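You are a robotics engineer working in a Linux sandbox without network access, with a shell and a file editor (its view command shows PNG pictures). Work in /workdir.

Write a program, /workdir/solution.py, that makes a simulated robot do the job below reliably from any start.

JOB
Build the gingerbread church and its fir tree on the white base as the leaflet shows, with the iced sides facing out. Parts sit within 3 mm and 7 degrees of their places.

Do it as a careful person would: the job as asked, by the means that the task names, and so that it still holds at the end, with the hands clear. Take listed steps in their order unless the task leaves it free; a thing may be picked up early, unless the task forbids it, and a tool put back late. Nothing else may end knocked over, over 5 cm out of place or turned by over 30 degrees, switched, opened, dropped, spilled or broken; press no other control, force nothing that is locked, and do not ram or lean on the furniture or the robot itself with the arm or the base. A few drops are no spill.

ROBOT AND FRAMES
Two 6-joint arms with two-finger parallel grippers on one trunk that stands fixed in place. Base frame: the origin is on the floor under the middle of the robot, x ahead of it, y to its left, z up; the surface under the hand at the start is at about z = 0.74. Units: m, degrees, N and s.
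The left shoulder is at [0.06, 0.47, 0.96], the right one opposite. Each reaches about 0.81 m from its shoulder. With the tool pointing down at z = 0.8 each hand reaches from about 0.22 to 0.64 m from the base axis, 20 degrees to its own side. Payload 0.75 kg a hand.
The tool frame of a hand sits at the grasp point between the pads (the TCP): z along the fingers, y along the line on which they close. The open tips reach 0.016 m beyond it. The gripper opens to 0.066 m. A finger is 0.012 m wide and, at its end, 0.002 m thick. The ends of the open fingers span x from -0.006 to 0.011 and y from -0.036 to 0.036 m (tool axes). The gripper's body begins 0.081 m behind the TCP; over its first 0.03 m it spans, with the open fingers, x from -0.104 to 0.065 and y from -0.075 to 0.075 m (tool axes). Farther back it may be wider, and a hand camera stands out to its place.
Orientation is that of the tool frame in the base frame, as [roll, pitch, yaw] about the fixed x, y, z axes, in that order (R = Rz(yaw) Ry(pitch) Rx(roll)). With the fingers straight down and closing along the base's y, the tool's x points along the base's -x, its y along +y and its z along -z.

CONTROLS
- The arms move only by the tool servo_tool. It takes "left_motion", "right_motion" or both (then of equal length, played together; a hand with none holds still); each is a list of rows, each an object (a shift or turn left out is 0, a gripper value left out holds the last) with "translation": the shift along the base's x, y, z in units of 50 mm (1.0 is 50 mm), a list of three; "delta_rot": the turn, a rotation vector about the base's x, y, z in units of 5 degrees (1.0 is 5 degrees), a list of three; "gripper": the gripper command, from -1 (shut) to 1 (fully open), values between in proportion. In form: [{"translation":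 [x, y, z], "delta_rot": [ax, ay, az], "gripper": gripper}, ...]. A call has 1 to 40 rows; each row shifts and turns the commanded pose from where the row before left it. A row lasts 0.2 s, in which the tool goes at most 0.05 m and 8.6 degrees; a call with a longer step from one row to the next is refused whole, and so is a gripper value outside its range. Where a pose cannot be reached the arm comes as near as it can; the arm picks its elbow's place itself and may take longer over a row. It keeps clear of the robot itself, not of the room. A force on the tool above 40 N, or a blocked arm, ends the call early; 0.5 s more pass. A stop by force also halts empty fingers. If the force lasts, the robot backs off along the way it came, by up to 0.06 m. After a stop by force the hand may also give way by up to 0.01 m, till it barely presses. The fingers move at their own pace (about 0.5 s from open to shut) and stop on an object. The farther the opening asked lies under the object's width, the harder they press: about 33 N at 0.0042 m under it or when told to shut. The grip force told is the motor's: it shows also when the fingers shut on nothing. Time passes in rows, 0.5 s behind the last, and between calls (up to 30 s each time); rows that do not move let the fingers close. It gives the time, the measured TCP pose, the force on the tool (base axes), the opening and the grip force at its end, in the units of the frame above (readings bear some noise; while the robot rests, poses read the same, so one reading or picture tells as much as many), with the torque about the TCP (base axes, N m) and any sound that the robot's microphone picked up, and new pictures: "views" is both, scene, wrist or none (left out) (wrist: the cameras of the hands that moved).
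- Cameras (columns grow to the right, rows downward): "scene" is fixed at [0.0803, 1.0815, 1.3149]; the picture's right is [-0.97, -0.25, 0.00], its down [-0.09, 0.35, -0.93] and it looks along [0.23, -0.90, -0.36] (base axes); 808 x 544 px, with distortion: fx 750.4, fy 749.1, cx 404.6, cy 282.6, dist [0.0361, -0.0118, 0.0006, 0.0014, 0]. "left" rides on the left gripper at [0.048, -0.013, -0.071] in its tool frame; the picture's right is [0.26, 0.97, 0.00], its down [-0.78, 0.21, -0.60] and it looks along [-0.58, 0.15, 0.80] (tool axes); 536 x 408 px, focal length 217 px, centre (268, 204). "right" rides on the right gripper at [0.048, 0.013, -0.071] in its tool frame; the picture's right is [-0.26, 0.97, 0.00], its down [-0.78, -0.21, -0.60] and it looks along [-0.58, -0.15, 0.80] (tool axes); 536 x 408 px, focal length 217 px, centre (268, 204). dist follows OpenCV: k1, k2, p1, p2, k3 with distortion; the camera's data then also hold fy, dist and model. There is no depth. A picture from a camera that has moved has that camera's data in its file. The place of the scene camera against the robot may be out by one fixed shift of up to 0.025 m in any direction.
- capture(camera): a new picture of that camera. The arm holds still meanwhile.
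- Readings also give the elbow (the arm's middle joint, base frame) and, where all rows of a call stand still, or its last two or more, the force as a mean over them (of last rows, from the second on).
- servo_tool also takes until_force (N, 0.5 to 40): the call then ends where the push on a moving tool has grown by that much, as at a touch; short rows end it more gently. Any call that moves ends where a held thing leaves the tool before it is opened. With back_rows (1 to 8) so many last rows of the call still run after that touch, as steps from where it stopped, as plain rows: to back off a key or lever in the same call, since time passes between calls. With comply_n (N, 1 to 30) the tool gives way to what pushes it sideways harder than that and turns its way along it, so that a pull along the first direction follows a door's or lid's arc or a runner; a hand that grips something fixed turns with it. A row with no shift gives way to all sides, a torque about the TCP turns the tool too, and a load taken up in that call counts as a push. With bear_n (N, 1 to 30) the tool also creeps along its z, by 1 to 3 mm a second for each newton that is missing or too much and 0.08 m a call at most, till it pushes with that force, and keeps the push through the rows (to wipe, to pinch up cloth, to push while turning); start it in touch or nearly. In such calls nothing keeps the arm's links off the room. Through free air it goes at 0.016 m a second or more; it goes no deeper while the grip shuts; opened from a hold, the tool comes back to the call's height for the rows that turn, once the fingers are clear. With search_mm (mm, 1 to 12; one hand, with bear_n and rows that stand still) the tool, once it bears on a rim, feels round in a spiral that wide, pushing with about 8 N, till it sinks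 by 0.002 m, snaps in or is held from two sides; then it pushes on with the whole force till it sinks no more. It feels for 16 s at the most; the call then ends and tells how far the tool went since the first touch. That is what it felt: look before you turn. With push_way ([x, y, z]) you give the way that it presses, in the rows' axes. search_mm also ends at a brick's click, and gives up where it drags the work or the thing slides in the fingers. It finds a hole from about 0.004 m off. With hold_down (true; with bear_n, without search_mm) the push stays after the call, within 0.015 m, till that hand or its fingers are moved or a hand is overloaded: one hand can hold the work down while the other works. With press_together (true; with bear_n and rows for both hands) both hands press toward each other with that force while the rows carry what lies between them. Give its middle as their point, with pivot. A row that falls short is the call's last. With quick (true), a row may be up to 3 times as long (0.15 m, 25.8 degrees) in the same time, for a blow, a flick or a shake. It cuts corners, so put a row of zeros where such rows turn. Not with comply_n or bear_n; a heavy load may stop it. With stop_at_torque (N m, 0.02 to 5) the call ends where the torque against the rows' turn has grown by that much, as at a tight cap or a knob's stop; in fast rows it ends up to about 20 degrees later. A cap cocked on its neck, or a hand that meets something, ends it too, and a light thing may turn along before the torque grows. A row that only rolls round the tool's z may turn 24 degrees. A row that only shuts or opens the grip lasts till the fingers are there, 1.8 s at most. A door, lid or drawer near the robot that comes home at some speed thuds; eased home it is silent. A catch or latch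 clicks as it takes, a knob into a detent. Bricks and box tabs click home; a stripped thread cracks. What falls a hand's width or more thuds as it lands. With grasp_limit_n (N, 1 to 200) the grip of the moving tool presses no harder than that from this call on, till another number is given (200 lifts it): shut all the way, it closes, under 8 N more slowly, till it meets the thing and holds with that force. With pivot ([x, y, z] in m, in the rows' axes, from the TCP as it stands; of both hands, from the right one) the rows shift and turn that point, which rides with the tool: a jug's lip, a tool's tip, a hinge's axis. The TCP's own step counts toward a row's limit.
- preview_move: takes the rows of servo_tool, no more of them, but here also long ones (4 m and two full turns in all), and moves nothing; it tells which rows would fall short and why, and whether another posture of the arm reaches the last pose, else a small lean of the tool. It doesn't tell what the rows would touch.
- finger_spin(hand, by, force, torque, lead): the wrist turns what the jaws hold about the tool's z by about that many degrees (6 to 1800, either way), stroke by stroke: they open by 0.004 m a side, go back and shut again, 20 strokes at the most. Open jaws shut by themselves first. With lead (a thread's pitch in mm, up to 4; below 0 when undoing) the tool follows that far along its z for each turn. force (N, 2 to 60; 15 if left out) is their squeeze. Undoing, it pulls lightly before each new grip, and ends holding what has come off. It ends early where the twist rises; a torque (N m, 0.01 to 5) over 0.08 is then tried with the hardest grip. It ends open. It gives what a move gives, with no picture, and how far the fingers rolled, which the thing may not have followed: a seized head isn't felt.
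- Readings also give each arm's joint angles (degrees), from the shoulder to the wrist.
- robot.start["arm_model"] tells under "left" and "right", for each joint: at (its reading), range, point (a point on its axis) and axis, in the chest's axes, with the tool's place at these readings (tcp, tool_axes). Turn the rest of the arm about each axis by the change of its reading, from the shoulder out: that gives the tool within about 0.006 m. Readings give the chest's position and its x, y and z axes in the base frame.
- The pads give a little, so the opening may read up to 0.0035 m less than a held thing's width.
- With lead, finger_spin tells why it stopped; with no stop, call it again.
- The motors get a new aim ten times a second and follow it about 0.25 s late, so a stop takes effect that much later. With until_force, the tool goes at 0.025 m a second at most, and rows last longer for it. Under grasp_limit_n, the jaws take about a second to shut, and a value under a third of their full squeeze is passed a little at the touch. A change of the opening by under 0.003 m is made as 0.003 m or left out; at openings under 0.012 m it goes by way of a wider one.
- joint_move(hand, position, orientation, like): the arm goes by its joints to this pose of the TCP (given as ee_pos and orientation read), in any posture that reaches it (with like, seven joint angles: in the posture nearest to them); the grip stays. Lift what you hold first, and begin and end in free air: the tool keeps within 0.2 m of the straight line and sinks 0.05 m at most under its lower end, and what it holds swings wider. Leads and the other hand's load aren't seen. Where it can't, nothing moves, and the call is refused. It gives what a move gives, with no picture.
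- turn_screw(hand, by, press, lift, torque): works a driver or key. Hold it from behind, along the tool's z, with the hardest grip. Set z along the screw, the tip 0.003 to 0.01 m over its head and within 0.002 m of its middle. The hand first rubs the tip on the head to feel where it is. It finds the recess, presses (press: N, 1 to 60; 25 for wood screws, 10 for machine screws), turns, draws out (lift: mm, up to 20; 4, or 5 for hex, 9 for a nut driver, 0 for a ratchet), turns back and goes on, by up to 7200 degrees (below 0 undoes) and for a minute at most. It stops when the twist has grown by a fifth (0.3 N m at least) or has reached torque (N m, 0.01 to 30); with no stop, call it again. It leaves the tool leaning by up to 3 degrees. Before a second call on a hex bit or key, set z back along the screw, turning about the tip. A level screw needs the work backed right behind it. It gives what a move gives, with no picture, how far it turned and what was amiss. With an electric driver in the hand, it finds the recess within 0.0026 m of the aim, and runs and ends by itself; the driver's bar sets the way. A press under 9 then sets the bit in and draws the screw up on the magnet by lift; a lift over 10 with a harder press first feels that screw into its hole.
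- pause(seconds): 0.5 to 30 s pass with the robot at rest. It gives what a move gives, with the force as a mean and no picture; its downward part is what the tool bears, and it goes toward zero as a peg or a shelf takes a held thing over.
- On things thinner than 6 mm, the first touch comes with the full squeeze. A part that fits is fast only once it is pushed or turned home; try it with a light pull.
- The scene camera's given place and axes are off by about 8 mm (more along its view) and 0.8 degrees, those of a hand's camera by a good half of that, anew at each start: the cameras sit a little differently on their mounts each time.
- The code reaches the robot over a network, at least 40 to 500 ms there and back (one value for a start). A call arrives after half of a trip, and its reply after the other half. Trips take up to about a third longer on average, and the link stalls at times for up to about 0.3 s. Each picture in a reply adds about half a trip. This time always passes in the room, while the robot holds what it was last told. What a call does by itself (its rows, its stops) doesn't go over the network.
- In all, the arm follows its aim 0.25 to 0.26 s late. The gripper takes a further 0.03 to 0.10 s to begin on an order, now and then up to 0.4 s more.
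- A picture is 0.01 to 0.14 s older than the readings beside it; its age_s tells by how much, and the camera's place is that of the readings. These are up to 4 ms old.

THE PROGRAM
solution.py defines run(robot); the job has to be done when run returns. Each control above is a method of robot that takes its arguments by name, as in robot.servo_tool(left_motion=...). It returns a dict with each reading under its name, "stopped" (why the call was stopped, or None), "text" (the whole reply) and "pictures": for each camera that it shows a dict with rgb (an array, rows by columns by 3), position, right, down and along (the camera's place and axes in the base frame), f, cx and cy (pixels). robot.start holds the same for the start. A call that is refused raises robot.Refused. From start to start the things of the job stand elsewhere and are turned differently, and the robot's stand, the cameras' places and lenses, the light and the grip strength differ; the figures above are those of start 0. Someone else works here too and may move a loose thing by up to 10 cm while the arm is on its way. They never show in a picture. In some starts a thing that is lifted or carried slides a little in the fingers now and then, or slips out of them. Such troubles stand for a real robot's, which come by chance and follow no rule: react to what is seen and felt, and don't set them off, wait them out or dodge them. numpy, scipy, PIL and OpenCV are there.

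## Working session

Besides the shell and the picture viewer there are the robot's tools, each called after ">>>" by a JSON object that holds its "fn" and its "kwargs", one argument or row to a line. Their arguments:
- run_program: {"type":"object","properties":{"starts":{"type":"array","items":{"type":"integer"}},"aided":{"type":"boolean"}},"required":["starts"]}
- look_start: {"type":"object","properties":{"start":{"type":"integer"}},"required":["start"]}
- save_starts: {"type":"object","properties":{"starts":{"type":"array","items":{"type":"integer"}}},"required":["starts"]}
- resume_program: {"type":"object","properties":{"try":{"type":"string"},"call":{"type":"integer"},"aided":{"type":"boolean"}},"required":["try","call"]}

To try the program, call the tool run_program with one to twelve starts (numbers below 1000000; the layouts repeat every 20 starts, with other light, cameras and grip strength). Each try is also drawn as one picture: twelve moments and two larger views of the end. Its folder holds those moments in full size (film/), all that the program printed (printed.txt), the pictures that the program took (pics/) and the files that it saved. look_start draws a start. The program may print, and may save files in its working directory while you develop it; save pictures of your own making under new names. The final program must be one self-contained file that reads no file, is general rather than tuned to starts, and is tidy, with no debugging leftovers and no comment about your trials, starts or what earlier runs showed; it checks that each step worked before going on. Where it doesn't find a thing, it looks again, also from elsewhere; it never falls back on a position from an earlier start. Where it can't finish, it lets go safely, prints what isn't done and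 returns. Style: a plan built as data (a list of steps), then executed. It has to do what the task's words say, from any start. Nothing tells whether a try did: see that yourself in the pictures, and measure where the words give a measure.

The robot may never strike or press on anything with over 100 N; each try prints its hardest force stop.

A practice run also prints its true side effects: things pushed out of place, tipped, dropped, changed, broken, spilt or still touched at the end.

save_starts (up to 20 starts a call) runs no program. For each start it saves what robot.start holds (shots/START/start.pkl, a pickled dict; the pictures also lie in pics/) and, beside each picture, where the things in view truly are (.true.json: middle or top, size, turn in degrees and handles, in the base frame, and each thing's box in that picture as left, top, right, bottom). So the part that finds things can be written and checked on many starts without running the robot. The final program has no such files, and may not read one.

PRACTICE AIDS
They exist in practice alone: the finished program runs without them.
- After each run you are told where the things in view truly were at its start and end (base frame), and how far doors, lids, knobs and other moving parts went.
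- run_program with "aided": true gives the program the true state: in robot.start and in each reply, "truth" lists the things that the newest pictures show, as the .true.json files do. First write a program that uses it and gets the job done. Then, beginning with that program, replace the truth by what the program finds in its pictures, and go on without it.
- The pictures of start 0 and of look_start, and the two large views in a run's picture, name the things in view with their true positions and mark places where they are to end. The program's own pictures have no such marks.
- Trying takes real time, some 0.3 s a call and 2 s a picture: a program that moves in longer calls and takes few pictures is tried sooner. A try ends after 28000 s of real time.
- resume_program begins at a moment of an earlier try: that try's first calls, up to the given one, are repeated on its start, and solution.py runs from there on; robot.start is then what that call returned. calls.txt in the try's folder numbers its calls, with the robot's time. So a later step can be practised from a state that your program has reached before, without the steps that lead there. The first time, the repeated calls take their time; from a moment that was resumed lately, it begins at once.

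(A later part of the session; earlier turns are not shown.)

```bash
cd /workdir; ls; ls src dev; wc -l src/*; cat solution.py; cat dev/harness.py dev/common.py dev/ed.py
```

```text
dev
pics
runs
shots
solution.py
src
start0
dev:
P.json
V.pkl
W.pkl
__pycache__
armfit.py
ba.py
boot.py
common.py
ed.py
fake.py
fing.pkl
fing.py
fing2.py
fing3.pkl
fing3.py
harness.py
kin.py
mont.py
plot.py
pmodel.py
r1.py
r2.py
ramp11.pkl
ramp4.pkl
rect.py
show.py
survey.py
t1.py
t10.py
t11.py
t12.py
t13.py
t14.py
t15.py
t16.py
t17.py
t18.py
t19.py
t2.py
t20.py
t21.py
t22.py
t23.py
t24.py
t25.py
t3.py
t4.py
t5.py
t6.py
t7.py
t8.py
t9.py
v.py

src:
__pycache__
a_geom.py
c_render.py
d_match.py
e_shapes.py
f_kin.py
g_world.py
h_arm.py
i_plan.py
k_skills.py
l_main.py
      0 src/__pycache__
     95 src/a_geom.py
    125 src/c_render.py
    112 src/d_match.py
    191 src/e_shapes.py
    120 src/f_kin.py
    227 src/g_world.py
    119 src/h_arm.py
    269 src/i_plan.py
    157 src/k_skills.py
     28 src/l_main.py
   1443 total
import sys; sys.path.insert(0,'/workdir/dev')
from harness import *
def run(robot): go(robot)
from common import *
from l_main import *
import a_geom,e_shapes,h_arm,traceback,copyreg,glob
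SHAPES=[s for s in vars(e_shapes).values() if isinstance(s,Shape)]; SHAPES+=[s.stand for s in SHAPES if s.stand]
def shape_no(k): return SHAPES[k]
copyreg.pickle(Shape,lambda s:(shape_no,(SHAPES.index(s),)))
def fmt(x):
    if isinstance(x,Transfer):
        g=lambda g:g and '%s t%.0f'%(np.round(apply(g.tool,PAD)),np.arccos(-g.tool[2,2])/DEG)
        return '%.1f %s %s %s'%(x.cost,x.part.name,x.arm.hand,g(x.grip))+('' if x.meeting is None else ' -> %s %s at %s'%(x.taker.hand,g(x.second),np.round(x.meeting[:3,3])))
    if isinstance(x,np.ndarray): return e6(x) if x.shape==(6,) else str(np.round(x,1))
    if isinstance(x,tuple): return ' '.join(map(fmt,x))
    return '%.2f'%x if isinstance(x,float) else str(x)
class Counted:
    def __init__(s,robot): s.r,s.n,s.start,s.last,s.Refused=robot,0,robot.start,robot.start,getattr(robot,'Refused',KeyError)
    def __getattr__(s,k):
        f=getattr(s.r,k)
        def g(**kw): s.n+=1; s.last=f(**kw); return s.last
        return g
class Log:
    def __init__(s,robot):
        s.robot,s.k,s.out,s.t0=robot,0,open('out.txt','w',buffering=1),time.time(); HOOK[0]=s.p; os.makedirs('L',exist_ok=True)
        study=Arm.study
        def logged(a,*x): study(a,*x); s.shot(a)
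        Arm.study=logged
    def p(s,*a): print(s.robot.n,*map(fmt,a),file=s.out)
    def shot(s,a):
        w=a.world; near=a.held or min([t for t in w.things if t.shape in GRIPS] or w.things,key=lambda t:norm(apply(t.pose,t.shape.boxes[-1,0])-apply(a.pose,(0,0,30))))
        pickle.dump(dict(hand=a.hand,view=a.view,cam=a.camera.pose,things=[(t.shape,t.pose) for t in w.things],q=a.q,opening=a.opening,truth=a.reply.get('truth')),open('L/%03d.pkl'%s.k,'wb'))
        s.p('#%d'%s.k,a.hand[0],'t%.0f/%.0f'%(a.reply['time'],time.time()-s.t0),near.name,near.edges,near.match,int(near.area),float(near.alike)); s.k+=1
    def save(s,arms,i):
        for a in arms: a.robot=None
        pickle.dump((arms,i,s.robot.n),open('state%02d.pkl'%i,'wb'))
        for a in arms: a.robot=s.robot
def setup(robot):
    tr=robot.start['truth']; get=lambda n:[t for t in tr if n in t['name']][0]
    off=np.array(get('spire top')['centre'])*1000-[425,245,804]; l=get('lid')
    w=World(); A=[Arm(robot,w,h) for h in SIDE]; furnish(w,off,at(l['centre'][0]*1000,l['centre'][1]*1000,0,l['yaw']))
    w.mat.extent=np.array([[241,-505],[569,389]])+off[:2]; w.base.placed=True
    A[0].other,A[1].other=A[::-1]
    for a in A:
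        a.camera.put(a,a.pose@seat_of_camera(a.hand,a.view.lens,a.view.rgb,66),spread(1,.4))
        for _ in range(3):
            P=w.covariance.copy(); w.covariance[36:]=0; w.covariance[:,36:]=0; w.loosen(np.arange(36,w.size),np.full(w.size-36,1e-4)); a.study(((.125,4,25,8),)+WIDE); w.covariance=P
        a.study()
    return A
def go(robot,resume=None,steps=range(16)):
    robot=Counted(robot); log=Log(robot)
    try:
        if resume:
            arms,first,robot.n=pickle.load(open(resume,'rb'))
            for a in arms: a.robot=robot
        else:
            arms,first=setup(robot),0
            for a in arms[::-1]:
                park(a.other)
                for d in ((-.5,SIDE[a.hand]*.3,1),(-.2,SIDE[a.hand],.8)): travel(a,viewpoint(a,a.world.base.pose[:3,3],np.array(d),200),66,True)
        for i,step in enumerate(PLAN):
            if i<first or i not in steps: continue
            log.save(arms,i); log.p('STEP',i,step.shape.name)
            try: carry_out(step,arms)
            except Trouble as e:
                log.p('TROUBLE',e)
                if any(a.held for a in arms): break
                for t in arms[0].world.things:
                    if t.shape is step.shape and getattr(t.parent,'shape',0) is step.anchor: t.placed=True
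        for a in arms: park(a)
    except Exception: traceback.print_exc(file=log.out)
import sys; sys.path[:0]=['/workdir/src','/workdir/dev']
import os; os.environ['OPENBLAS_NUM_THREADS']='1'
from g_world import *
import pickle,time,json
from mont import mont
np.set_printoptions(precision=2,suppress=True,linewidth=200)
OFF={s:np.array(o+(0,))*50. for s,o in enumerate([(0,0),(-1,2),(0,2),(0,-1),(0,2),(1,1),(0,2),(0,2),(0,0),(0,0),(0,0),(0,2),(0,3),(1,-1),(-1,0),(0,0),(-1,1),(0,2),(-1,1),(1,1)])}
LAY=[(GABLE,530,-270),(GABLE,530,-415),(LONG_WALL,440,-285),(LONG_WALL,440,-425),(NARROW_WALL,530,340),(NARROW_WALL,530,255),(WIDE_WALL,530,165),(WIDE_WALL,425,325),(SPIRE_FOOT,425,170),(SPIRE_TOP,425,245),(TREE_FOOT,315,210),(TREE_TOP,315,310),(ROOF,300,-150),(ROOF,300,40),(STICK,295,-380)]
def lidof(s):
    t=[t for c in ['scene','right'] for t in json.load(open(f'/workdir/shots/{s}/pics/000_{c}.true.json'))['things'] if 'lid' in t['name']][0]
    return at(t['centre'][0]*1000,t['centre'][1]*1000,0,t['yaw'])
def furnish(w,off,lid):
    flat=spread((1.5,1.5,.1),(.1,.1,1.5))
    w.mat=w.add(MAT,None,at(0,0,750),spread((.01,.01,3),.02))
    w.base=w.add(BASE,w.mat,at(460+off[0],-50+off[1],0,-90),flat)
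    for sh,x,y in LAY:
        T=at(x+off[0],y+off[1],0,-90)
        if sh.stand: w.add(sh,w.add(sh.stand,w.mat,T,flat),at(0,0,sh.raised),spread((.4,.3,.1),(.7,.1,.5)))
        else: w.add(sh,w.mat,T,flat)
    w.add(LID,w.mat,lid,flat)
def overlay(view,cam,things,k=1,hid=True):
    fa,_,col,own=render(view.lens.scaled(k),cam,[(t.shape.mesh,t.pose) for t in things]); im=cv2.resize(view.rgb,fa.shape[::-1],interpolation=cv2.INTER_CUBIC)
    o=own[fa]; e=(o!=np.roll(o,1,0))|(o!=np.roll(o,1,1))
    if hid: e&=cv2.resize(view.hidden.astype(np.uint8),fa.shape[::-1])==0
    im[e]=(im[e]*.3+np.array([255,0,255])*.7).astype(np.uint8); return im
def e6(v): return '[%s | %s]'%(' '.join('%.2f'%x for x in v[:3]),' '.join('%.2f'%(x/DEG) for x in v[3:]))
def sub(f,*pairs):
    f='/workdir/'+f; s=open(f).read()
    for a,b in zip(pairs[::2],pairs[1::2]):
        assert s.count(a)==1,(f,a,s.count(a)); s=s.replace(a,b)
    open(f,'w').write(s)
def cut(f,a,b,new):
    f='/workdir/'+f; s=open(f).read(); assert s.count(a)==1,(f,a,s.count(a)); i=s.index(a); j=len(s) if b is None else s.index(b,i+1)
    open(f,'w').write(s[:i]+new+s[j:])wc: src/__pycache__: Is a directory
```

```bash
cd /workdir; cat src/a_geom.py src/c_render.py src/d_match.py
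```

```text
from collections import namedtuple
from functools import partial
from itertools import product

import cv2
import numpy as np
from scipy.spatial.distance import cdist
from scipy.spatial.transform import Rotation

cv2.setNumThreads(1)

# ---------------------------------------------------------------- geometry
# Lengths are in millimetres and angles in radians; a pose is a 4 x 4 matrix.

DEG = np.pi / 180
HOOK = [lambda *a: None]  # DEV
note = lambda *a: HOOK[0](*a)  # DEV
UP = np.array([0.0, 0.0, 1.0])


def about(axis, angle):
    """Rotation matrices about a coordinate axis, for one angle or many."""
    i, j = (axis + 1) % 3, (axis + 2) % 3
    out = np.zeros(np.shape(angle) + (3, 3))
    out[..., axis, axis] = 1
    out[..., i, i] = out[..., j, j] = np.cos(angle)
    out[..., j, i], out[..., i, j] = np.sin(angle), -np.sin(angle)
    return out


rx, ry, rz = (partial(about, axis) for axis in range(3))


def rot(vector):
    return cv2.Rodrigues(np.asarray(vector, float))[0]


def rotvec(matrix):
    return Rotation.from_matrix(matrix).as_rotvec()


def pose(position=(0, 0, 0), rotation=np.eye(3)):
    out = np.zeros(np.broadcast_shapes(np.shape(position)[:-1], np.shape(rotation)[:-2]) + (4, 4))
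    out[..., :3, :3], out[..., :3, 3], out[..., 3, 3] = rotation, position, 1
    return out


def at(x, y, z=0.0, yaw=0.0):
    """An upright pose; the yaw is in degrees."""
    return pose((x, y, z), rz(yaw * DEG))


def inv(frame):
    return pose(-frame[:3, :3].T @ frame[:3, 3], frame[:3, :3].T)


def apply(frame, points):
    turned = np.asarray(points, float) @ np.swapaxes(frame[..., :3, :3], -1, -2)
    return turned + (frame[:3, 3] if frame.ndim == 2 else frame[..., None, :3, 3])


def shifted(frame, by):
    return pose(frame[..., :3, 3] + by, frame[..., :3, :3])


def twist(step):
    """The pose made of a shift and a rotation vector."""
    return pose(step[:3], rot(step[3:]))


def untwist(frame):
    return np.r_[frame[:3, 3], rotvec(frame[:3, :3])]


def gap(a, b):
    """Shift and turn that lead from pose b to pose a, in the outer axes."""
    return np.r_[a[:3, 3] - b[:3, 3], rotvec(a[:3, :3] @ b[:3, :3].T)]


def yaw_of(frame):
    return np.arctan2(frame[1, 0], frame[0, 0])


def norm(vector):
    return float(np.linalg.norm(vector))


def orthonormal(columns):
    u, _, v = np.linalg.svd(np.array(columns, float).T)
    return u @ v


def spread(shift, turn):
    """Six standard deviations, from millimetres and degrees."""
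    return np.r_[np.broadcast_to(shift, 3), np.broadcast_to(turn, 3) * DEG].astype(float)
from a_geom import *  # DEV

# ---------------------------------------------------------------- drawing the model


class Face:
    """A flat patch of one colour; loops that run the other way round are holes."""

    def __init__(self, loops, colour, normal=None):
        self.loops = [np.array(loop, float) for loop in loops]
        first = self.loops[0]
        if normal is None:
            normal = np.cross(first, np.roll(first, -1, 0)).sum(0)
        self.normal = np.array(normal) / norm(normal)
        self.colour = colour


class Mesh:
    """Faces packed into arrays."""

    def __init__(self, faces):
        self.faces = faces
        self.tails = np.vstack([loop for f in faces for loop in f.loops])
        self.heads = np.vstack([np.roll(loop, -1, 0) for f in faces for loop in f.loops])
        self.cuts = np.cumsum([0] + [sum(map(len, f.loops)) for f in faces])
        self.normals = np.array([f.normal for f in faces])
        self.colours = np.array([f.colour for f in faces], float)


class Lens:
    def __init__(self, f, cx, cy, width, height):
        self.f, self.centre, self.width, self.height = f, np.array([cx, cy]), width, height

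    def scaled(self, k):
        cx, cy = (self.centre + 0.5) * k - 0.5
        return Lens(self.f * k, cx, cy, int(self.width * k), int(self.height * k))

    def project(self, points):
        return points[..., :2] / np.maximum(points[..., 2:], 1e-3) * self.f + self.centre

    def rays(self, pixels):
        flat = (np.asarray(pixels, float) - self.centre) / self.f
        return np.concatenate([flat, np.ones_like(flat[..., :1])], -1)


NEAR = 4.0


def clip_near(loop):
    out = []
    for a, b in zip(loop, np.roll(loop, -1, 0)):
        if a[2] >= NEAR:
            out.append(a)
        if (a[2] >= NEAR) != (b[2] >= NEAR):
            out.append(a + (b - a) * (NEAR - a[2]) / (b[2] - a[2]))
    return np.array(out).reshape(-1, 3)


def covered(tails, heads, left, top, width, height):
    """The pixel centres of a window that lie inside the given outline."""
    rows = np.arange(top, top + height)
    edge, row = np.nonzero((tails[:, 1:] <= rows) != (heads[:, 1:] <= rows))
    a, run = tails[edge], heads[edge] - tails[edge]
    x = a[:, 0] + (rows[row] - a[:, 1]) * run[:, 0] / run[:, 1]
    winding = np.zeros((height, width + 1), np.int8)
    column = np.clip(np.ceil(x) - left, 0, width).astype(int)
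    np.add.at(winding, (row, column), np.sign(run[:, 1]).astype(np.int8))
    return np.cumsum(winding, 1, dtype=np.int8)[:, :width] != 0


def render(lens, camera, bodies):
    """Draws (mesh, pose) pairs: face numbers, 1 / depth, each face's colour and its body."""
    face_at = np.zeros((lens.height, lens.width), np.int16)
    nearness = np.zeros(face_at.shape, np.float32)
    colours, owners = [np.zeros(3)], [-1]
    limit = np.array([lens.width, lens.height])
    us = ((np.arange(lens.width) - lens.centre[0]) / lens.f).astype(np.float32)
    vs = ((np.arange(lens.height) - lens.centre[1]) / lens.f).astype(np.float32)[:, None]
    for number, (mesh, place) in enumerate(bodies):
        local = inv(camera) @ place
        tails, normals = apply(local, mesh.tails), mesh.normals @ local[:3, :3].T
        starts = mesh.cuts[:-1]
        offsets = (normals * tails[starts]).sum(1)
        closest = np.minimum.reduceat(tails[:, 2], starts)
        farthest = np.maximum.reduceat(tails[:, 2], starts)
        flat_tails, flat_heads = lens.project(tails), lens.project(apply(local, mesh.heads))
        shade = 0.55 + 0.45 * np.clip(mesh.normals @ place[2, :3], -0.4, 1)
        for i in np.nonzero((offsets < -1e-3) & (farthest > NEAR))[0]:
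            if closest[i] < NEAR:
                loops = [lens.project(clip_near(apply(local, loop))) for loop in mesh.faces[i].loops]
                a, b = np.vstack(loops), np.vstack([np.roll(loop, -1, 0) for loop in loops])
            else:
                a, b = flat_tails[starts[i]:mesh.cuts[i + 1]], flat_heads[starts[i]:mesh.cuts[i + 1]]
            left, top = np.clip(np.ceil(a.min(0)), 0, limit).astype(int)
            right, bottom = np.clip(np.ceil(a.max(0)), 0, limit).astype(int)
            if right <= left or bottom <= top:
                continue
            plane = (normals[i] / offsets[i]).astype(np.float32)
            near = (plane[0] * us[left:right] + plane[2]) + plane[1] * vs[top:bottom]
            window = nearness[top:bottom, left:right]
            shown = covered(a, b, left, top, right - left, bottom - top) & (near > window)
            np.copyto(window, near, where=shown)
            np.copyto(face_at[top:bottom, left:right], len(colours), where=shown)
            colours.append(mesh.colours[i] * shade[i])
            owners.append(number)
    return face_at, nearness, np.array(colours, np.float32), np.array(owners)


class Drawing:
    """The model as a camera would show it, with each pixel's nearest body and depth."""

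    def __init__(self, lens, camera, bodies, fineness=2):
        face_at, nearness, colours, owners = render(lens.scaled(fineness), camera, bodies)
        packed = np.c_[np.clip(colours, 0, 255), 255 * (owners <= 0)].astype(np.uint8)
        packed[owners <= 0, :3] = self.ground = bodies[0][0].colours[0].astype(np.float32)
        large = packed.view(np.uint32)[:, 0][face_at].view(np.uint8).reshape(*face_at.shape, 4)
        small = cv2.resize(large, (lens.width, lens.height), interpolation=cv2.INTER_AREA).astype(np.float32)
        self.rgb, self.bare = small[..., :3], small[..., 3:] / 255
        middle = (slice(fineness // 2, None, fineness),) * 2
        self.nearness = nearness[middle]
        self.owner = owners[face_at[middle]]

    def over(self, backdrop):
        """The drawing with this backdrop in place of the first body, the ground."""
        return self.rgb + self.bare * (backdrop - self.ground)
from c_render import *  # DEV

# ---------------------------------------------------------------- fitting the model to a picture

CONTRASTS = np.array([[0.3, 0.55, 0.15], [1.3, -1.1, -0.2], [-0.3, -0.5, 0.8]], np.float32)
STEP = 0.5  # pixels between the samples of a profile across an edge
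HALF = 6  # samples on either side of the edge
GLARE = 0.6  # pixels by which a bright patch spreads over a black one


def hue(rgb):
    """Colour without brightness."""
    log = np.log(np.maximum(rgb, 0) + 12.0)
    return np.stack([log[..., 0] - log[..., 1], log[..., 2] - log[..., 1]], -1)


def edge_points(rgb, usable, most):
    """Pixels on the edges of a drawing, with the direction across each."""
    contrast = rgb @ CONTRASTS.T
    gx, gy = (cv2.Scharr(contrast, -1, *d, scale=1 / 32) for d in ((1, 0), (0, 1)))
    xx, yy, xy = (np.einsum("ijk,ijk->ij", a, b) for a, b in ((gx, gx), (gy, gy), (gx, gy)))
    power = xx + yy
    v, u = np.nonzero((power > 50) & usable)
    xx, yy, xy = (cv2.GaussianBlur(m, (5, 5), 1.0)[v, u] for m in (xx, yy, xy))
    angle = 0.5 * np.arctan2(2 * xy, xx - yy)
    across = np.c_[np.cos(angle), np.sin(angle)]
    du, dv = np.rint(across).astype(int).T
    keep = (power[v, u] >= power[v + dv, u + du]) & (power[v, u] > power[v - dv, u - du])
    keep = np.nonzero(keep & (np.hypot(xx - yy, 2 * xy) > 0.6 * (xx + yy)))[0]
    keep = np.random.default_rng(0).permutation(keep)[:most]
    return np.c_[u, v][keep], across[keep]


def profiles(image, pixels, across, half):
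    at = pixels[:, None] + (np.arange(-half, half + 1) * STEP)[:, None] * across[:, None]
    return cv2.remap(image, at.astype(np.float32), None, cv2.INTER_CUBIC, borderMode=cv2.BORDER_REPLICATE)


def slide(drawn, seen, reach):
    """Where along each seen profile the drawn one fits best (pixels), and how well (up to 1)."""
    window = np.exp(-0.5 * ((np.arange(2 * HALF) - HALF + 0.5) / 3.6) ** 2).astype(np.float32)
    want, have = (np.diff(p @ CONTRASTS.T, axis=1) for p in (drawn, seen))
    weighted = want * window[:, None]
    own = (weighted * want).sum((1, 2))[:, None]
    count = 2 * reach + 1
    power = (have * have).sum(2)
    cross = np.stack([np.einsum("ijk,ijk->i", weighted, have[:, k:k + 2 * HALF]) for k in range(count)], 1)
    other = np.stack([power[:, k:k + 2 * HALF] @ window for k in range(count)], 1)
    likeness = cross / np.sqrt(own * (other + 0.04 * own) + 1e-6)
    want_hue, have_hue = hue(drawn), hue(seen)
    wrong = sum(np.linalg.norm(have_hue[:, k:k + count] - want_hue[:, k, None], axis=2) for k in (2, 2 * HALF - 2))
    score = likeness - 0.6 * np.maximum(wrong - 0.3, 0)
    best = np.argmax(score - 0.12 * np.linspace(-1, 1, count) ** 2, 1)
    rows, inner = np.arange(len(best)), np.clip(best, 1, count - 2)
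    before, here, after = (likeness[rows, inner + k] for k in (-1, 0, 1))
    fine = np.clip(0.5 * (after - before) / np.maximum(2 * here - before - after, 1e-3), -1, 1)
    return (inner + fine - reach) * STEP, np.where(best == inner, score[rows, best], 0)


def backdrop(rgb, free):
    """What lies behind the things, continued from the free pixels around them."""
    blend = np.dstack([rgb * free[..., None], free]).astype(np.float32)
    blend = cv2.blur(blend, (13, 13)) + 0.02 * cv2.blur(blend, (41, 41)) + 1e-5
    return blend[..., :3] / blend[..., 3:]


def shrunk(mask, by):
    return cv2.erode(mask.astype(np.uint8), np.ones((2 * by + 1,) * 2, np.uint8), borderValue=0) > 0


class Matches:
    """Edge points of the model (in their body's frame) and the line in the picture where each lies.

    The first body is the ground: it sets the white balance and is then replaced by what the picture shows.
    """

    def __init__(self, rgb, hidden, lens, camera, bodies, reach, scale=1.0, fineness=3, most=6000):
        small = lens.scaled(scale)
        size = (small.width, small.height)
        rgb = cv2.resize(rgb.astype(np.float32), size, interpolation=cv2.INTER_AREA)
        hidden = cv2.resize(hidden.astype(np.float32), size, interpolation=cv2.INTER_AREA) > 0
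        if scale < 1:
            rgb = cv2.GaussianBlur(rgb, (5, 5), 0.55)
        drawing = Drawing(small, camera, bodies, fineness)
        free = shrunk(drawing.owner <= 0, int(reach) + 1)
        known = ~hidden & (drawing.owner >= 0) & ~shrunk(free, int(25 * scale))
        known[0, 0] = True
        ratio = (rgb[known][::5] + 2) / (drawing.rgb[known][::5] + 2)
        rgb = rgb / (np.median(ratio / ratio[:, 1:2], 0) * np.median(ratio[:, 1]))
        drawn = drawing.over(backdrop(rgb, free & ~hidden)) if scale == 1 else drawing.rgb
        drawn = cv2.GaussianBlur(drawn, (5, 5), 0.65)
        pixels, across = edge_points(drawn, shrunk(~hidden, 2) & ~shrunk(drawing.owner <= 0, 1), most)
        if len(pixels) == 0:
            pixels, across = np.full((1, 2), 3), np.array([[1.0, 0.0]])
        steps = int(reach / STEP)
        wanted = profiles(drawn, pixels, across, HALF)
        offset, self.score = slide(wanted, profiles(rgb, pixels, across, HALF + steps), steps)
        before, after = wanted[:, HALF - 3].sum(1), wanted[:, HALF + 3].sum(1)
        offset += GLARE * scale * (after - before) / (after + before + 1)
        beside = np.rint(pixels[:, None] + np.array([0, -1, 1, -1.8, 1.8])[:, None] * across[:, None]).astype(int)
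        near = drawing.nearness[beside[..., 1], beside[..., 0]]
        u, v = beside[np.arange(len(beside)), np.argmax(near * [1, 0.997, 0.997, 0.985, 0.985], 1)].T
        self.body = np.maximum(drawing.owner[v, u], 0)
        world = apply(camera, small.rays(pixels) / np.maximum(drawing.nearness[v, u], 1e-4)[:, None])
        back = np.array([inv(place) for _, place in bodies])[self.body]
        self.points = np.einsum("nij,nj->ni", back[:, :3, :3], world) + back[:, :3, 3]
        self.seen = (pixels + offset[:, None] * across + 0.5) / scale - 0.5
        self.across = across
        self.miss = offset / scale  # DEV
        shown = (drawing.owner > 0) & ~hidden
        alike = np.linalg.norm(hue(drawn[shown]) - hue(rgb[shown]), axis=1) < 0.42
        self.area, self.alike = (np.bincount(drawing.owner[shown], w, len(bodies)) / scale ** 2 for w in (None, alike))
```

```bash
cd /workdir; cat src/e_shapes.py src/f_kin.py
```

```text
from d_match import *  # DEV

# ---------------------------------------------------------------- the shapes of the kit
# A standing part's frame is at the middle of its lower edge: x along it, z up, the icing towards -y.

BROWN, WHITE, TEAL, WOOD = (150, 85, 45), (215, 213, 205), (75, 125, 125), (180, 155, 112)
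RED, GREEN, YELLOW, BLUE = (175, 30, 35), (40, 115, 50), (190, 150, 20), (40, 85, 160)
CHOCOLATE, SHADOW = (58, 42, 38), (130, 128, 122)
THICK, SLOT, TAB = 7.7, 8.7, 12.0  # a plate's thickness, a slot's width, a tab's height
BASE_TOP = 18.0
FLOOR = BASE_TOP - TAB


def rectangle(width, height, x=0.0, y=0.0):
    return np.array([[-1, -1], [1, -1], [1, 1], [-1, 1]]) * [width / 2, height / 2] + [x, y]


def circle(radius, x=0.0, y=0.0):
    angles = np.arange(16) * np.pi / 8
    return np.c_[np.cos(angles), np.sin(angles)] * radius + [x, y]


def mirrored(*half):
    half = np.array(half, float)
    return np.vstack([half, (half[half[:, 0] > 0] * [-1, 1])[::-1]])


def arch(half, sill, spring, tip, x=0.0):
    return mirrored((half, sill), (half, spring), (0.74 * half, 0.44 * spring + 0.56 * tip), (0, tip)) + [x, 0]


def tabbed(tab, *rest):
    return mirrored((tab / 2, 0), (tab / 2, TAB), (rest[0][0], TAB), *rest)


def inset(loop, by):
    runs = np.roll(loop, -1, 0) - loop
    inward = runs[:, ::-1] * [-1, 1] / np.linalg.norm(runs, axis=1)[:, None]
    before = np.roll(inward, 1, 0)
    return loop + by * (inward + before) / np.maximum(1 + (inward * before).sum(1), 0.4)[:, None]


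def lifted(loop, z):
    return np.c_[loop, np.full(len(loop), z)]


def band(lower, upper, colour):
    corners = zip(lower, np.roll(lower, -1, 0), np.roll(upper, -1, 0), upper)
    return [Face([quad], colour) for quad in corners]


def slab(outline, bottom, top, colour, side=None, pockets=(), floor=0.0, inside=None):
    faces = [Face([lifted(outline, top)] + [lifted(p[::-1], top) for p in pockets], colour),
             Face([lifted(outline[::-1], bottom)], colour)]
    faces += band(lifted(outline, bottom), lifted(outline, top), side or colour)
    for pocket in pockets:
        faces += band(lifted(pocket[::-1], floor), lifted(pocket[::-1], top), inside)
        faces.append(Face([lifted(pocket, floor)], inside))
    return faces


def lathed(profile, colour):
    rings = [lifted(circle(radius), z) for radius, z in profile]
    ends = [Face([rings[-1]], colour), Face([rings[0][::-1]], colour)]
    return [face for lower, upper in zip(rings, rings[1:]) for face in band(lower, upper, colour)] + ends


def piping(loop, z):
    """A line of white icing along a loop."""
    crest = lifted(loop, z + 1.1)
    return band(lifted(inset(loop, -0.75), z), crest, WHITE) + band(crest, lifted(inset(loop, 0.75), z), WHITE)


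def moved(faces, frame):
    return [Face([apply(frame, loop) for loop in f.loops], f.colour, frame[:3, :3] @ f.normal) for f in faces]


def plate(outline, border=None, windows=(), coat=None, both_sides=False):
    half = THICK / 2
    lines = ([] if border is None else [border]) + [loop for loop, _ in windows]
    patches = list(windows) + ([(inset(outline, 0.9), coat)] if coat else [])
    icing = [face for loop in lines for face in piping(loop, half)]
    icing += [Face([lifted(loop, half + 0.3)], colour) for loop, colour in patches]
    if both_sides:
        icing += moved(icing, pose(rotation=ry(np.pi)))
    return moved(slab(outline, -half, half, BROWN) + icing, pose(rotation=rx(np.pi / 2)))


def wall(width, height, tab, *windows):
    border = mirrored((width / 2 - 2.9, 15.5), (width / 2 - 2.9, height - 2.5))
    return plate(tabbed(tab, (width / 2, height)), border, windows)


def lattice(half_x, half_y, z):
    """The roof's crossing lines of icing."""
    faces = []
    for middle, slope in product(np.arange(-84, 85, 28), (-1, 1)):
        xs = np.clip([middle - half_y, middle + half_y], -half_x, half_x)
        (a, b), side = np.c_[xs, slope * (xs - middle)], np.array([-slope, 1]) * 0.6
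        faces.append(Face([lifted([a - side, b - side, b + side, a + side], z)], WHITE))
    return faces


def upright(*bands):
    """Boxes (middle, half size) around a plate, from (half width, bottom, top)."""
    return [((0, 0, (low + high) / 2), (half, 4.5, (high - low) / 2)) for half, low, high in bands]


class Shape:
    """How a thing looks, the boxes that enclose it and the stand that it comes on."""

    def __init__(self, name, faces, boxes, stand=None, raised=0.0):
        self.name, self.mesh, self.boxes = name, Mesh(faces), np.array(boxes, float)
        self.stand, self.raised = stand, raised


def holder(tab, height=TAB):
    faces = slab(rectangle(tab + 13.8, 28), 0, height, WOOD, (125, 115, 80),
                 [rectangle(tab + 1.2, SLOT)], 0.1, (80, 62, 40))
    return Shape("holder", faces, [((0, 0, height / 2), (tab / 2 + 7, 14, height / 2))])


NAVE, TOWER, TREE = 58.0, -50.0, (-112.0, -45.0)  # where they stand on the base
BASE_SLOTS = [rectangle(SLOT, 31.1, *TREE)] + [slot for k in (-1, 1) for slot in (
    rectangle(SLOT, 57.1, NAVE + 61 * k), rectangle(81.1, SLOT, NAVE, 41 * k),
    rectangle(SLOT, 25.1, TOWER + 23 * k), rectangle(37.1, SLOT, TOWER, 26 * k))]

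MAT = Shape("mat", [Face([lifted(rectangle(1400, 2000), 0)], TEAL)], [((0, 0, -50), (700, 1000, 50))])
BASE = Shape(
    "base",
    slab(rectangle(300, 170), 0, BASE_TOP, WHITE, (150, 160, 155), BASE_SLOTS, FLOOR, SHADOW)
    + [Face([lifted(circle(6.1, TOWER, -43 - 15 * k), BASE_TOP + 0.5)], colour)
       for k, colour in enumerate((RED, GREEN, RED))],
    [((0, 0, 9), (150, 85, 9))])
GABLE = Shape(
    "gable wall",
    plate(tabbed(56, (44.9, 50.8), (59.2, 58), (65.8, 67.4), (60.2, 70), (54.8, 64.8), (0, 104)),
          mirrored((42.1, 15.5), (42.1, 70.9), (0, 100.4)),
          [(circle(12, 0, 76.6), RED)] + [(arch(8, 24.5, 41, 54.5, x), GREEN) for x in (-18, 18)]),
    upright((28, 0, 12), (45, 12, 78), (66, 52, 70), (30, 78, 90), (13, 90, 102)), holder(56))
LONG_WALL = Shape(
    "long wall",
    wall(112, 70, 80, *[(arch(9, 25.4, 43.1, 58.4, x), colour) for x, colour in ((-33, RED), (0, YELLOW), (33, BLUE))]),
    upright((40, 0, 12), (56, 12, 70)), holder(80))
NARROW_WALL = Shape(
    "narrow tower wall",
    wall(42, 127, 24, (arch(8.1, 90.5, 104.4, 117.6), YELLOW), (arch(4.9, 37.5, 57, 65.4), BLUE)),
    upright((12, 0, 12), (21, 12, 127)), holder(24))
WIDE_WALL = Shape(
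    "wide tower wall",
    wall(54, 127, 36, (arch(8.1, 90.5, 104.4, 117.6), YELLOW), (circle(6.5, 0, 75.7), RED),
         (arch(13, 17.5, 38.5, 60.5), CHOCOLATE)),
    upright((18, 0, 12), (27, 12, 127)), holder(36))
ROOF = Shape(
    "roof",
    slab(rectangle(146, 66), 0, 8, BROWN) + piping(rectangle(138.2, 58.2), 8) + lattice(69, 29, 9)
    + lathed([(10.4, 8), (9.8, 18), (8, 23), (3.8, 25)], RED),
    [((0, 0, 4), (73, 33, 4)), ((0, 0, 16), (8, 8, 9))])
STICK = Shape(
    "peppermint stick",
    moved(lathed([(5, -65), (5, 65)], WHITE), pose(rotation=ry(np.pi / 2))),
    [((0, 0, 0), (65, 4.5, 4.5))],
    Shape("cradle", [face for x in (-45, 45) for face in slab(rectangle(10, 30, x), 0, 12.7, WOOD, (125, 115, 80))],
          [((x, 0, 6.5), (5, 15, 6.5)) for x in (-45, 45)]), raised=13.0)
LID = Shape(
    "tower lid",
    slab(rectangle(58, 64), 7, 15, BROWN, None, [rectangle(SLOT, 21.1)], 7, (80, 42, 22))
    + piping(rectangle(55, 61), 15) + slab(rectangle(36, 42), 0, 7, BROWN),
    [((0, 0, 11), (29, 32, 4)), ((0, 0, 3.5), (18, 21, 3.5))])
TREE_FOOT = Shape(
    "fir tree foot",
    plate(mirrored((15, 0), (15, 12), (29, 12), (15.5, 33.5), (23.6, 33.5), (12.4, 55), (4.7, 55), (4.7, 34.5)),
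          coat=GREEN, both_sides=True),
    upright((15, 0, 12), (29, 12, 22), (23, 22, 42), (17, 42, 55)), holder(30))
TREE_TOP = Shape(
    "fir tree top",
    plate(mirrored((4.7, 23.5), (4.7, 0), (29, 0), (15.5, 21.5), (23.6, 21.5), (12.2, 43.5), (17.6, 43.5), (0, 74)),
          coat=GREEN, both_sides=True),
    upright((29, 0, 10), (23, 10, 30), (17, 30, 54), (9, 54, 74)), holder(58))
SPIRE_FOOT = Shape(
    "spire foot",
    plate(mirrored((10, 0), (10, 7.5), (25, 7.5), (12.3, 57.5), (4.6, 57.5), (4.6, 32.6)),
          mirrored((22.4, 10), (10.9, 56), (6.3, 56), (6.3, 31.2)), both_sides=True),
    upright((10, 0, 7.5), (25, 7.5, 30), (19, 30, 57.5)), holder(20, 7.5))
SPIRE_TOP = Shape(
    "spire top",
    plate(mirrored((4.5, 26.6), (4.5, 0), (25, 0), (3.9, 81.2), (3.9, 92.3), (11.8, 92.3), (11.8, 100),
                   (3.9, 100), (3.9, 109)),
          mirrored((6.4, 27.6), (6.4, 2), (22.5, 2), (2, 82), (2, 94.3), (9.9, 94.3), (9.9, 98.4),
                   (2, 98.4), (2, 107.1)), both_sides=True),
    upright((25, 0, 25), (19, 25, 55), (12, 55, 109)), holder(50))
from e_shapes import *  # DEV

# ---------------------------------------------------------------- the robot's own geometry

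SIDE = {"left": 1, "right": -1}
UPPER_ARM, FOREARM, HAND = np.array([60.0, 0, 300]), 300.0, 199.7
CRANK = np.arctan2(UPPER_ARM[0], UPPER_ARM[2])
LOWEST, HIGHEST = np.array([-150, -95, 30, -150, 16, -168]) * DEG, np.array([150, 66, 160, 150, 120, 168]) * DEG
DOWN = np.diag([-1.0, 1.0, -1.0])
WIDEST = 66.0
FINGER = np.array([(0.1, 16), (8.3, 16), (19.4, -32), (24.7, -42.3), (27.3, -46.8), (27.3, -49.5), (25.7, -53),
                   (18, -70), (-10, -70), (-25, -54)])  # its outline in the tool's x and z


def shoulder(hand):
    return np.array([60.0, 470.0 * SIDE[hand], 960.0])


def camera_mount(hand):
    s = SIDE[hand]
    axes = [[0.2555 * s, 0.9668, 0], [-0.776, 0.205 * s, -0.5966], [-0.5768, 0.1525 * s, 0.8025]]
    return pose((48, -12.8 * s, -71.2), orthonormal(axes))


def chain(hand, q):
    """For joint angles (one set or many): the tool's pose, and a point and direction of each axis."""
    q = np.moveaxis(np.asarray(q, float), -1, 0)
    waist = rz(q[0])
    upper = waist @ ry(q[1])
    fore = upper @ ry(q[2] - np.pi / 2)
    rolled = fore @ rx(q[3])
    last = rolled @ ry(q[4]) @ rx(q[5])
    elbow = shoulder(hand) + upper @ UPPER_ARM
    root, wrist = np.broadcast_to(shoulder(hand), elbow.shape), elbow + FOREARM * fore[..., 0]
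    axes = [waist[..., 2], waist[..., 1], waist[..., 1], fore[..., 0], rolled[..., 1], last[..., 0]]
    tool = pose(wrist + HAND * last[..., 0], last @ ry(np.pi / 2))
    return tool, np.stack([root, root, elbow, wrist, wrist, wrist], -2), np.stack(axes, -2)


def joints(hand, tool):
    """The joint angles for tool poses; out of reach, the elbow comes out straight."""
    wrist = tool[..., :3, 3] - HAND * tool[..., :3, 2] - shoulder(hand)
    out, upper = np.hypot(wrist[..., 0], wrist[..., 1]), norm(UPPER_ARM)
    bend = np.arccos(np.clip(((wrist ** 2).sum(-1) - upper ** 2 - FOREARM ** 2) / (2 * upper * FOREARM), -1, 1))
    waist = np.arctan2(wrist[..., 1], wrist[..., 0])
    lean = np.arctan2(out, wrist[..., 2]) - np.arctan2(FOREARM * np.sin(bend), upper + FOREARM * np.cos(bend))
    rest = ry(np.pi / 2 - lean - bend) @ rz(-waist) @ tool[..., :3, :3] @ ry(-np.pi / 2)
    return np.stack([waist, lean - CRANK, bend + CRANK, np.arctan2(rest[..., 1, 0], -rest[..., 2, 0]),
                     np.arccos(np.clip(rest[..., 0, 0], -1, 1)), np.arctan2(rest[..., 0, 1], rest[..., 0, 2])], -1)


def leeway(q):
    """Degrees that the tightest joint has left; negative where the pose is not to be used."""
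    return np.minimum(q - LOWEST, HIGHEST - q).min(-1) / DEG


def gravity_torques(hand, q):
    """Roughly what each joint bears of the arm's weight, in N m."""
    tool, points, axes = chain(hand, q)
    root, elbow, wrist = (points[..., k, :] for k in (1, 2, 3))
    links = ((root + elbow) / 2, 2), ((elbow + wrist) / 2, 3), (wrist + 85 * tool[..., :3, 2], 6)
    return sum((axes * np.cross(centre[..., None, :] - points, -0.008 * UP)).sum(-1) * (np.arange(6) < carried)
               for centre, carried in links)


def finger_sides(opening):
    """The outlines of the inner and the outer side of both fingers, in the tool's frame."""
    back = 16 - FINGER[:, 1]
    sides = [np.c_[FINGER[:, 0], opening / 2 + y, FINGER[:, 1]] for y in (0.1 * back, 2 + 0.39 * np.minimum(back, 72))]
    return np.array([[side * [1, sign, 1] for side in sides] for sign in (1, -1)])


def hand_balls(opening):
    """Balls (x, y, z, radius) that stand for the fingers, the gripper's body and its cameras."""
    balls = [(48, 0, -82, 28), (-55, 0, -115, 30), (-88, 0, -115, 32), (0, 0, -135, 36), (0, 0, -175, 36)]
    balls += [(x, y, -88, 20) for x in (-12, 20) for y in (-57, -28, 0, 28, 57)]
    for back in (0, 5, 11, 18, 26, 36, 48, 62):
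        xs = np.linspace(-0.36 * back, 8.3 + 0.23 * back + 5 * (back > 50), 2 + back // 14)
        for x, y, sign in product(xs, (0.1 * back, 2 + 0.39 * back), (-1, 1)):
            balls.append((x, sign * (opening / 2 + y), 16 - back, 0.03 * back))
    return np.array(balls, float)


def hand_mask(lens, camera, opening):
    """Which pixels a hand covers, for a camera given in its tool's frame."""
    mask = np.zeros((lens.height, lens.width), np.uint8)
    for inner, outer in apply(inv(camera), finger_sides(opening)):
        for polygon in [inner, outer, *np.stack([inner, np.roll(inner, 1, 0), np.roll(outer, 1, 0), outer], 1)]:
            polygon = lens.project(clip_near(polygon))
            if len(polygon):
                cv2.fillPoly(mask, [np.rint(np.clip(polygon, -2e4, 2e4)).astype(np.int32)], 1)
    if norm(camera[:3, 3] - camera_mount("left")[:3, 3]) > 45:
        for *middle, radius in hand_balls(opening):
            near = apply(inv(camera), middle)
            if near[2] > radius > 10:
                cv2.circle(mask, lens.project(near).astype(int).tolist(), int(lens.f * radius / near[2]), 1, -1)
    return mask


def seat_of_camera(hand, lens, rgb, opening):
    """The camera's pose on the hand, from where the dark fingers show in its picture."""
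    light = np.log(np.clip(rgb.max(2), 25, 130).astype(np.float32))
    shares = np.linspace(0, 1, 12)[:, None]
    tails, runs = [], []
    for inner, outer in finger_sides(opening):
        for a, b, length in ((outer[1], outer[2], 0.7), (inner[0], inner[-1], 0.9), (inner[0], inner[1], 1.0)):
            tails.append(a + (b - a) * length * shares)
            runs.append(np.tile((b - a) / norm(b - a), (len(shares), 1)))
    tails, runs, camera = np.vstack(tails), np.vstack(runs), camera_mount(hand)
    here, ahead = (lens.project(apply(inv(camera), points)) for points in (tails, tails + runs))
    outward = (ahead - here)[:, ::-1] * [-1, 1] / np.linalg.norm(ahead - here, axis=1)[:, None]
    outward *= np.repeat([-1, 1, -1, 1, -1, 1], len(shares))[:, None]
    for step, count, blur in ((1.5, 8, 3.0), (0.5, 4, 1.5), (0.15, 4, 0.8)):
        shifts = np.array(list(product(range(-count, count + 1), repeat=3))) * step
        pixels = lens.project(apply(inv(camera), tails - shifts[:, None]))
        soft = cv2.GaussianBlur(light, (0, 0), blur)
        outside, inside = (cv2.remap(soft, (pixels + k * blur * outward).astype(np.float32), None, cv2.INTER_LINEAR,
                                     borderMode=cv2.BORDER_REPLICATE) for k in (1, -1))
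        camera = shifted(camera, shifts[np.argmax((outside - inside).sum(1))])
    return camera
```

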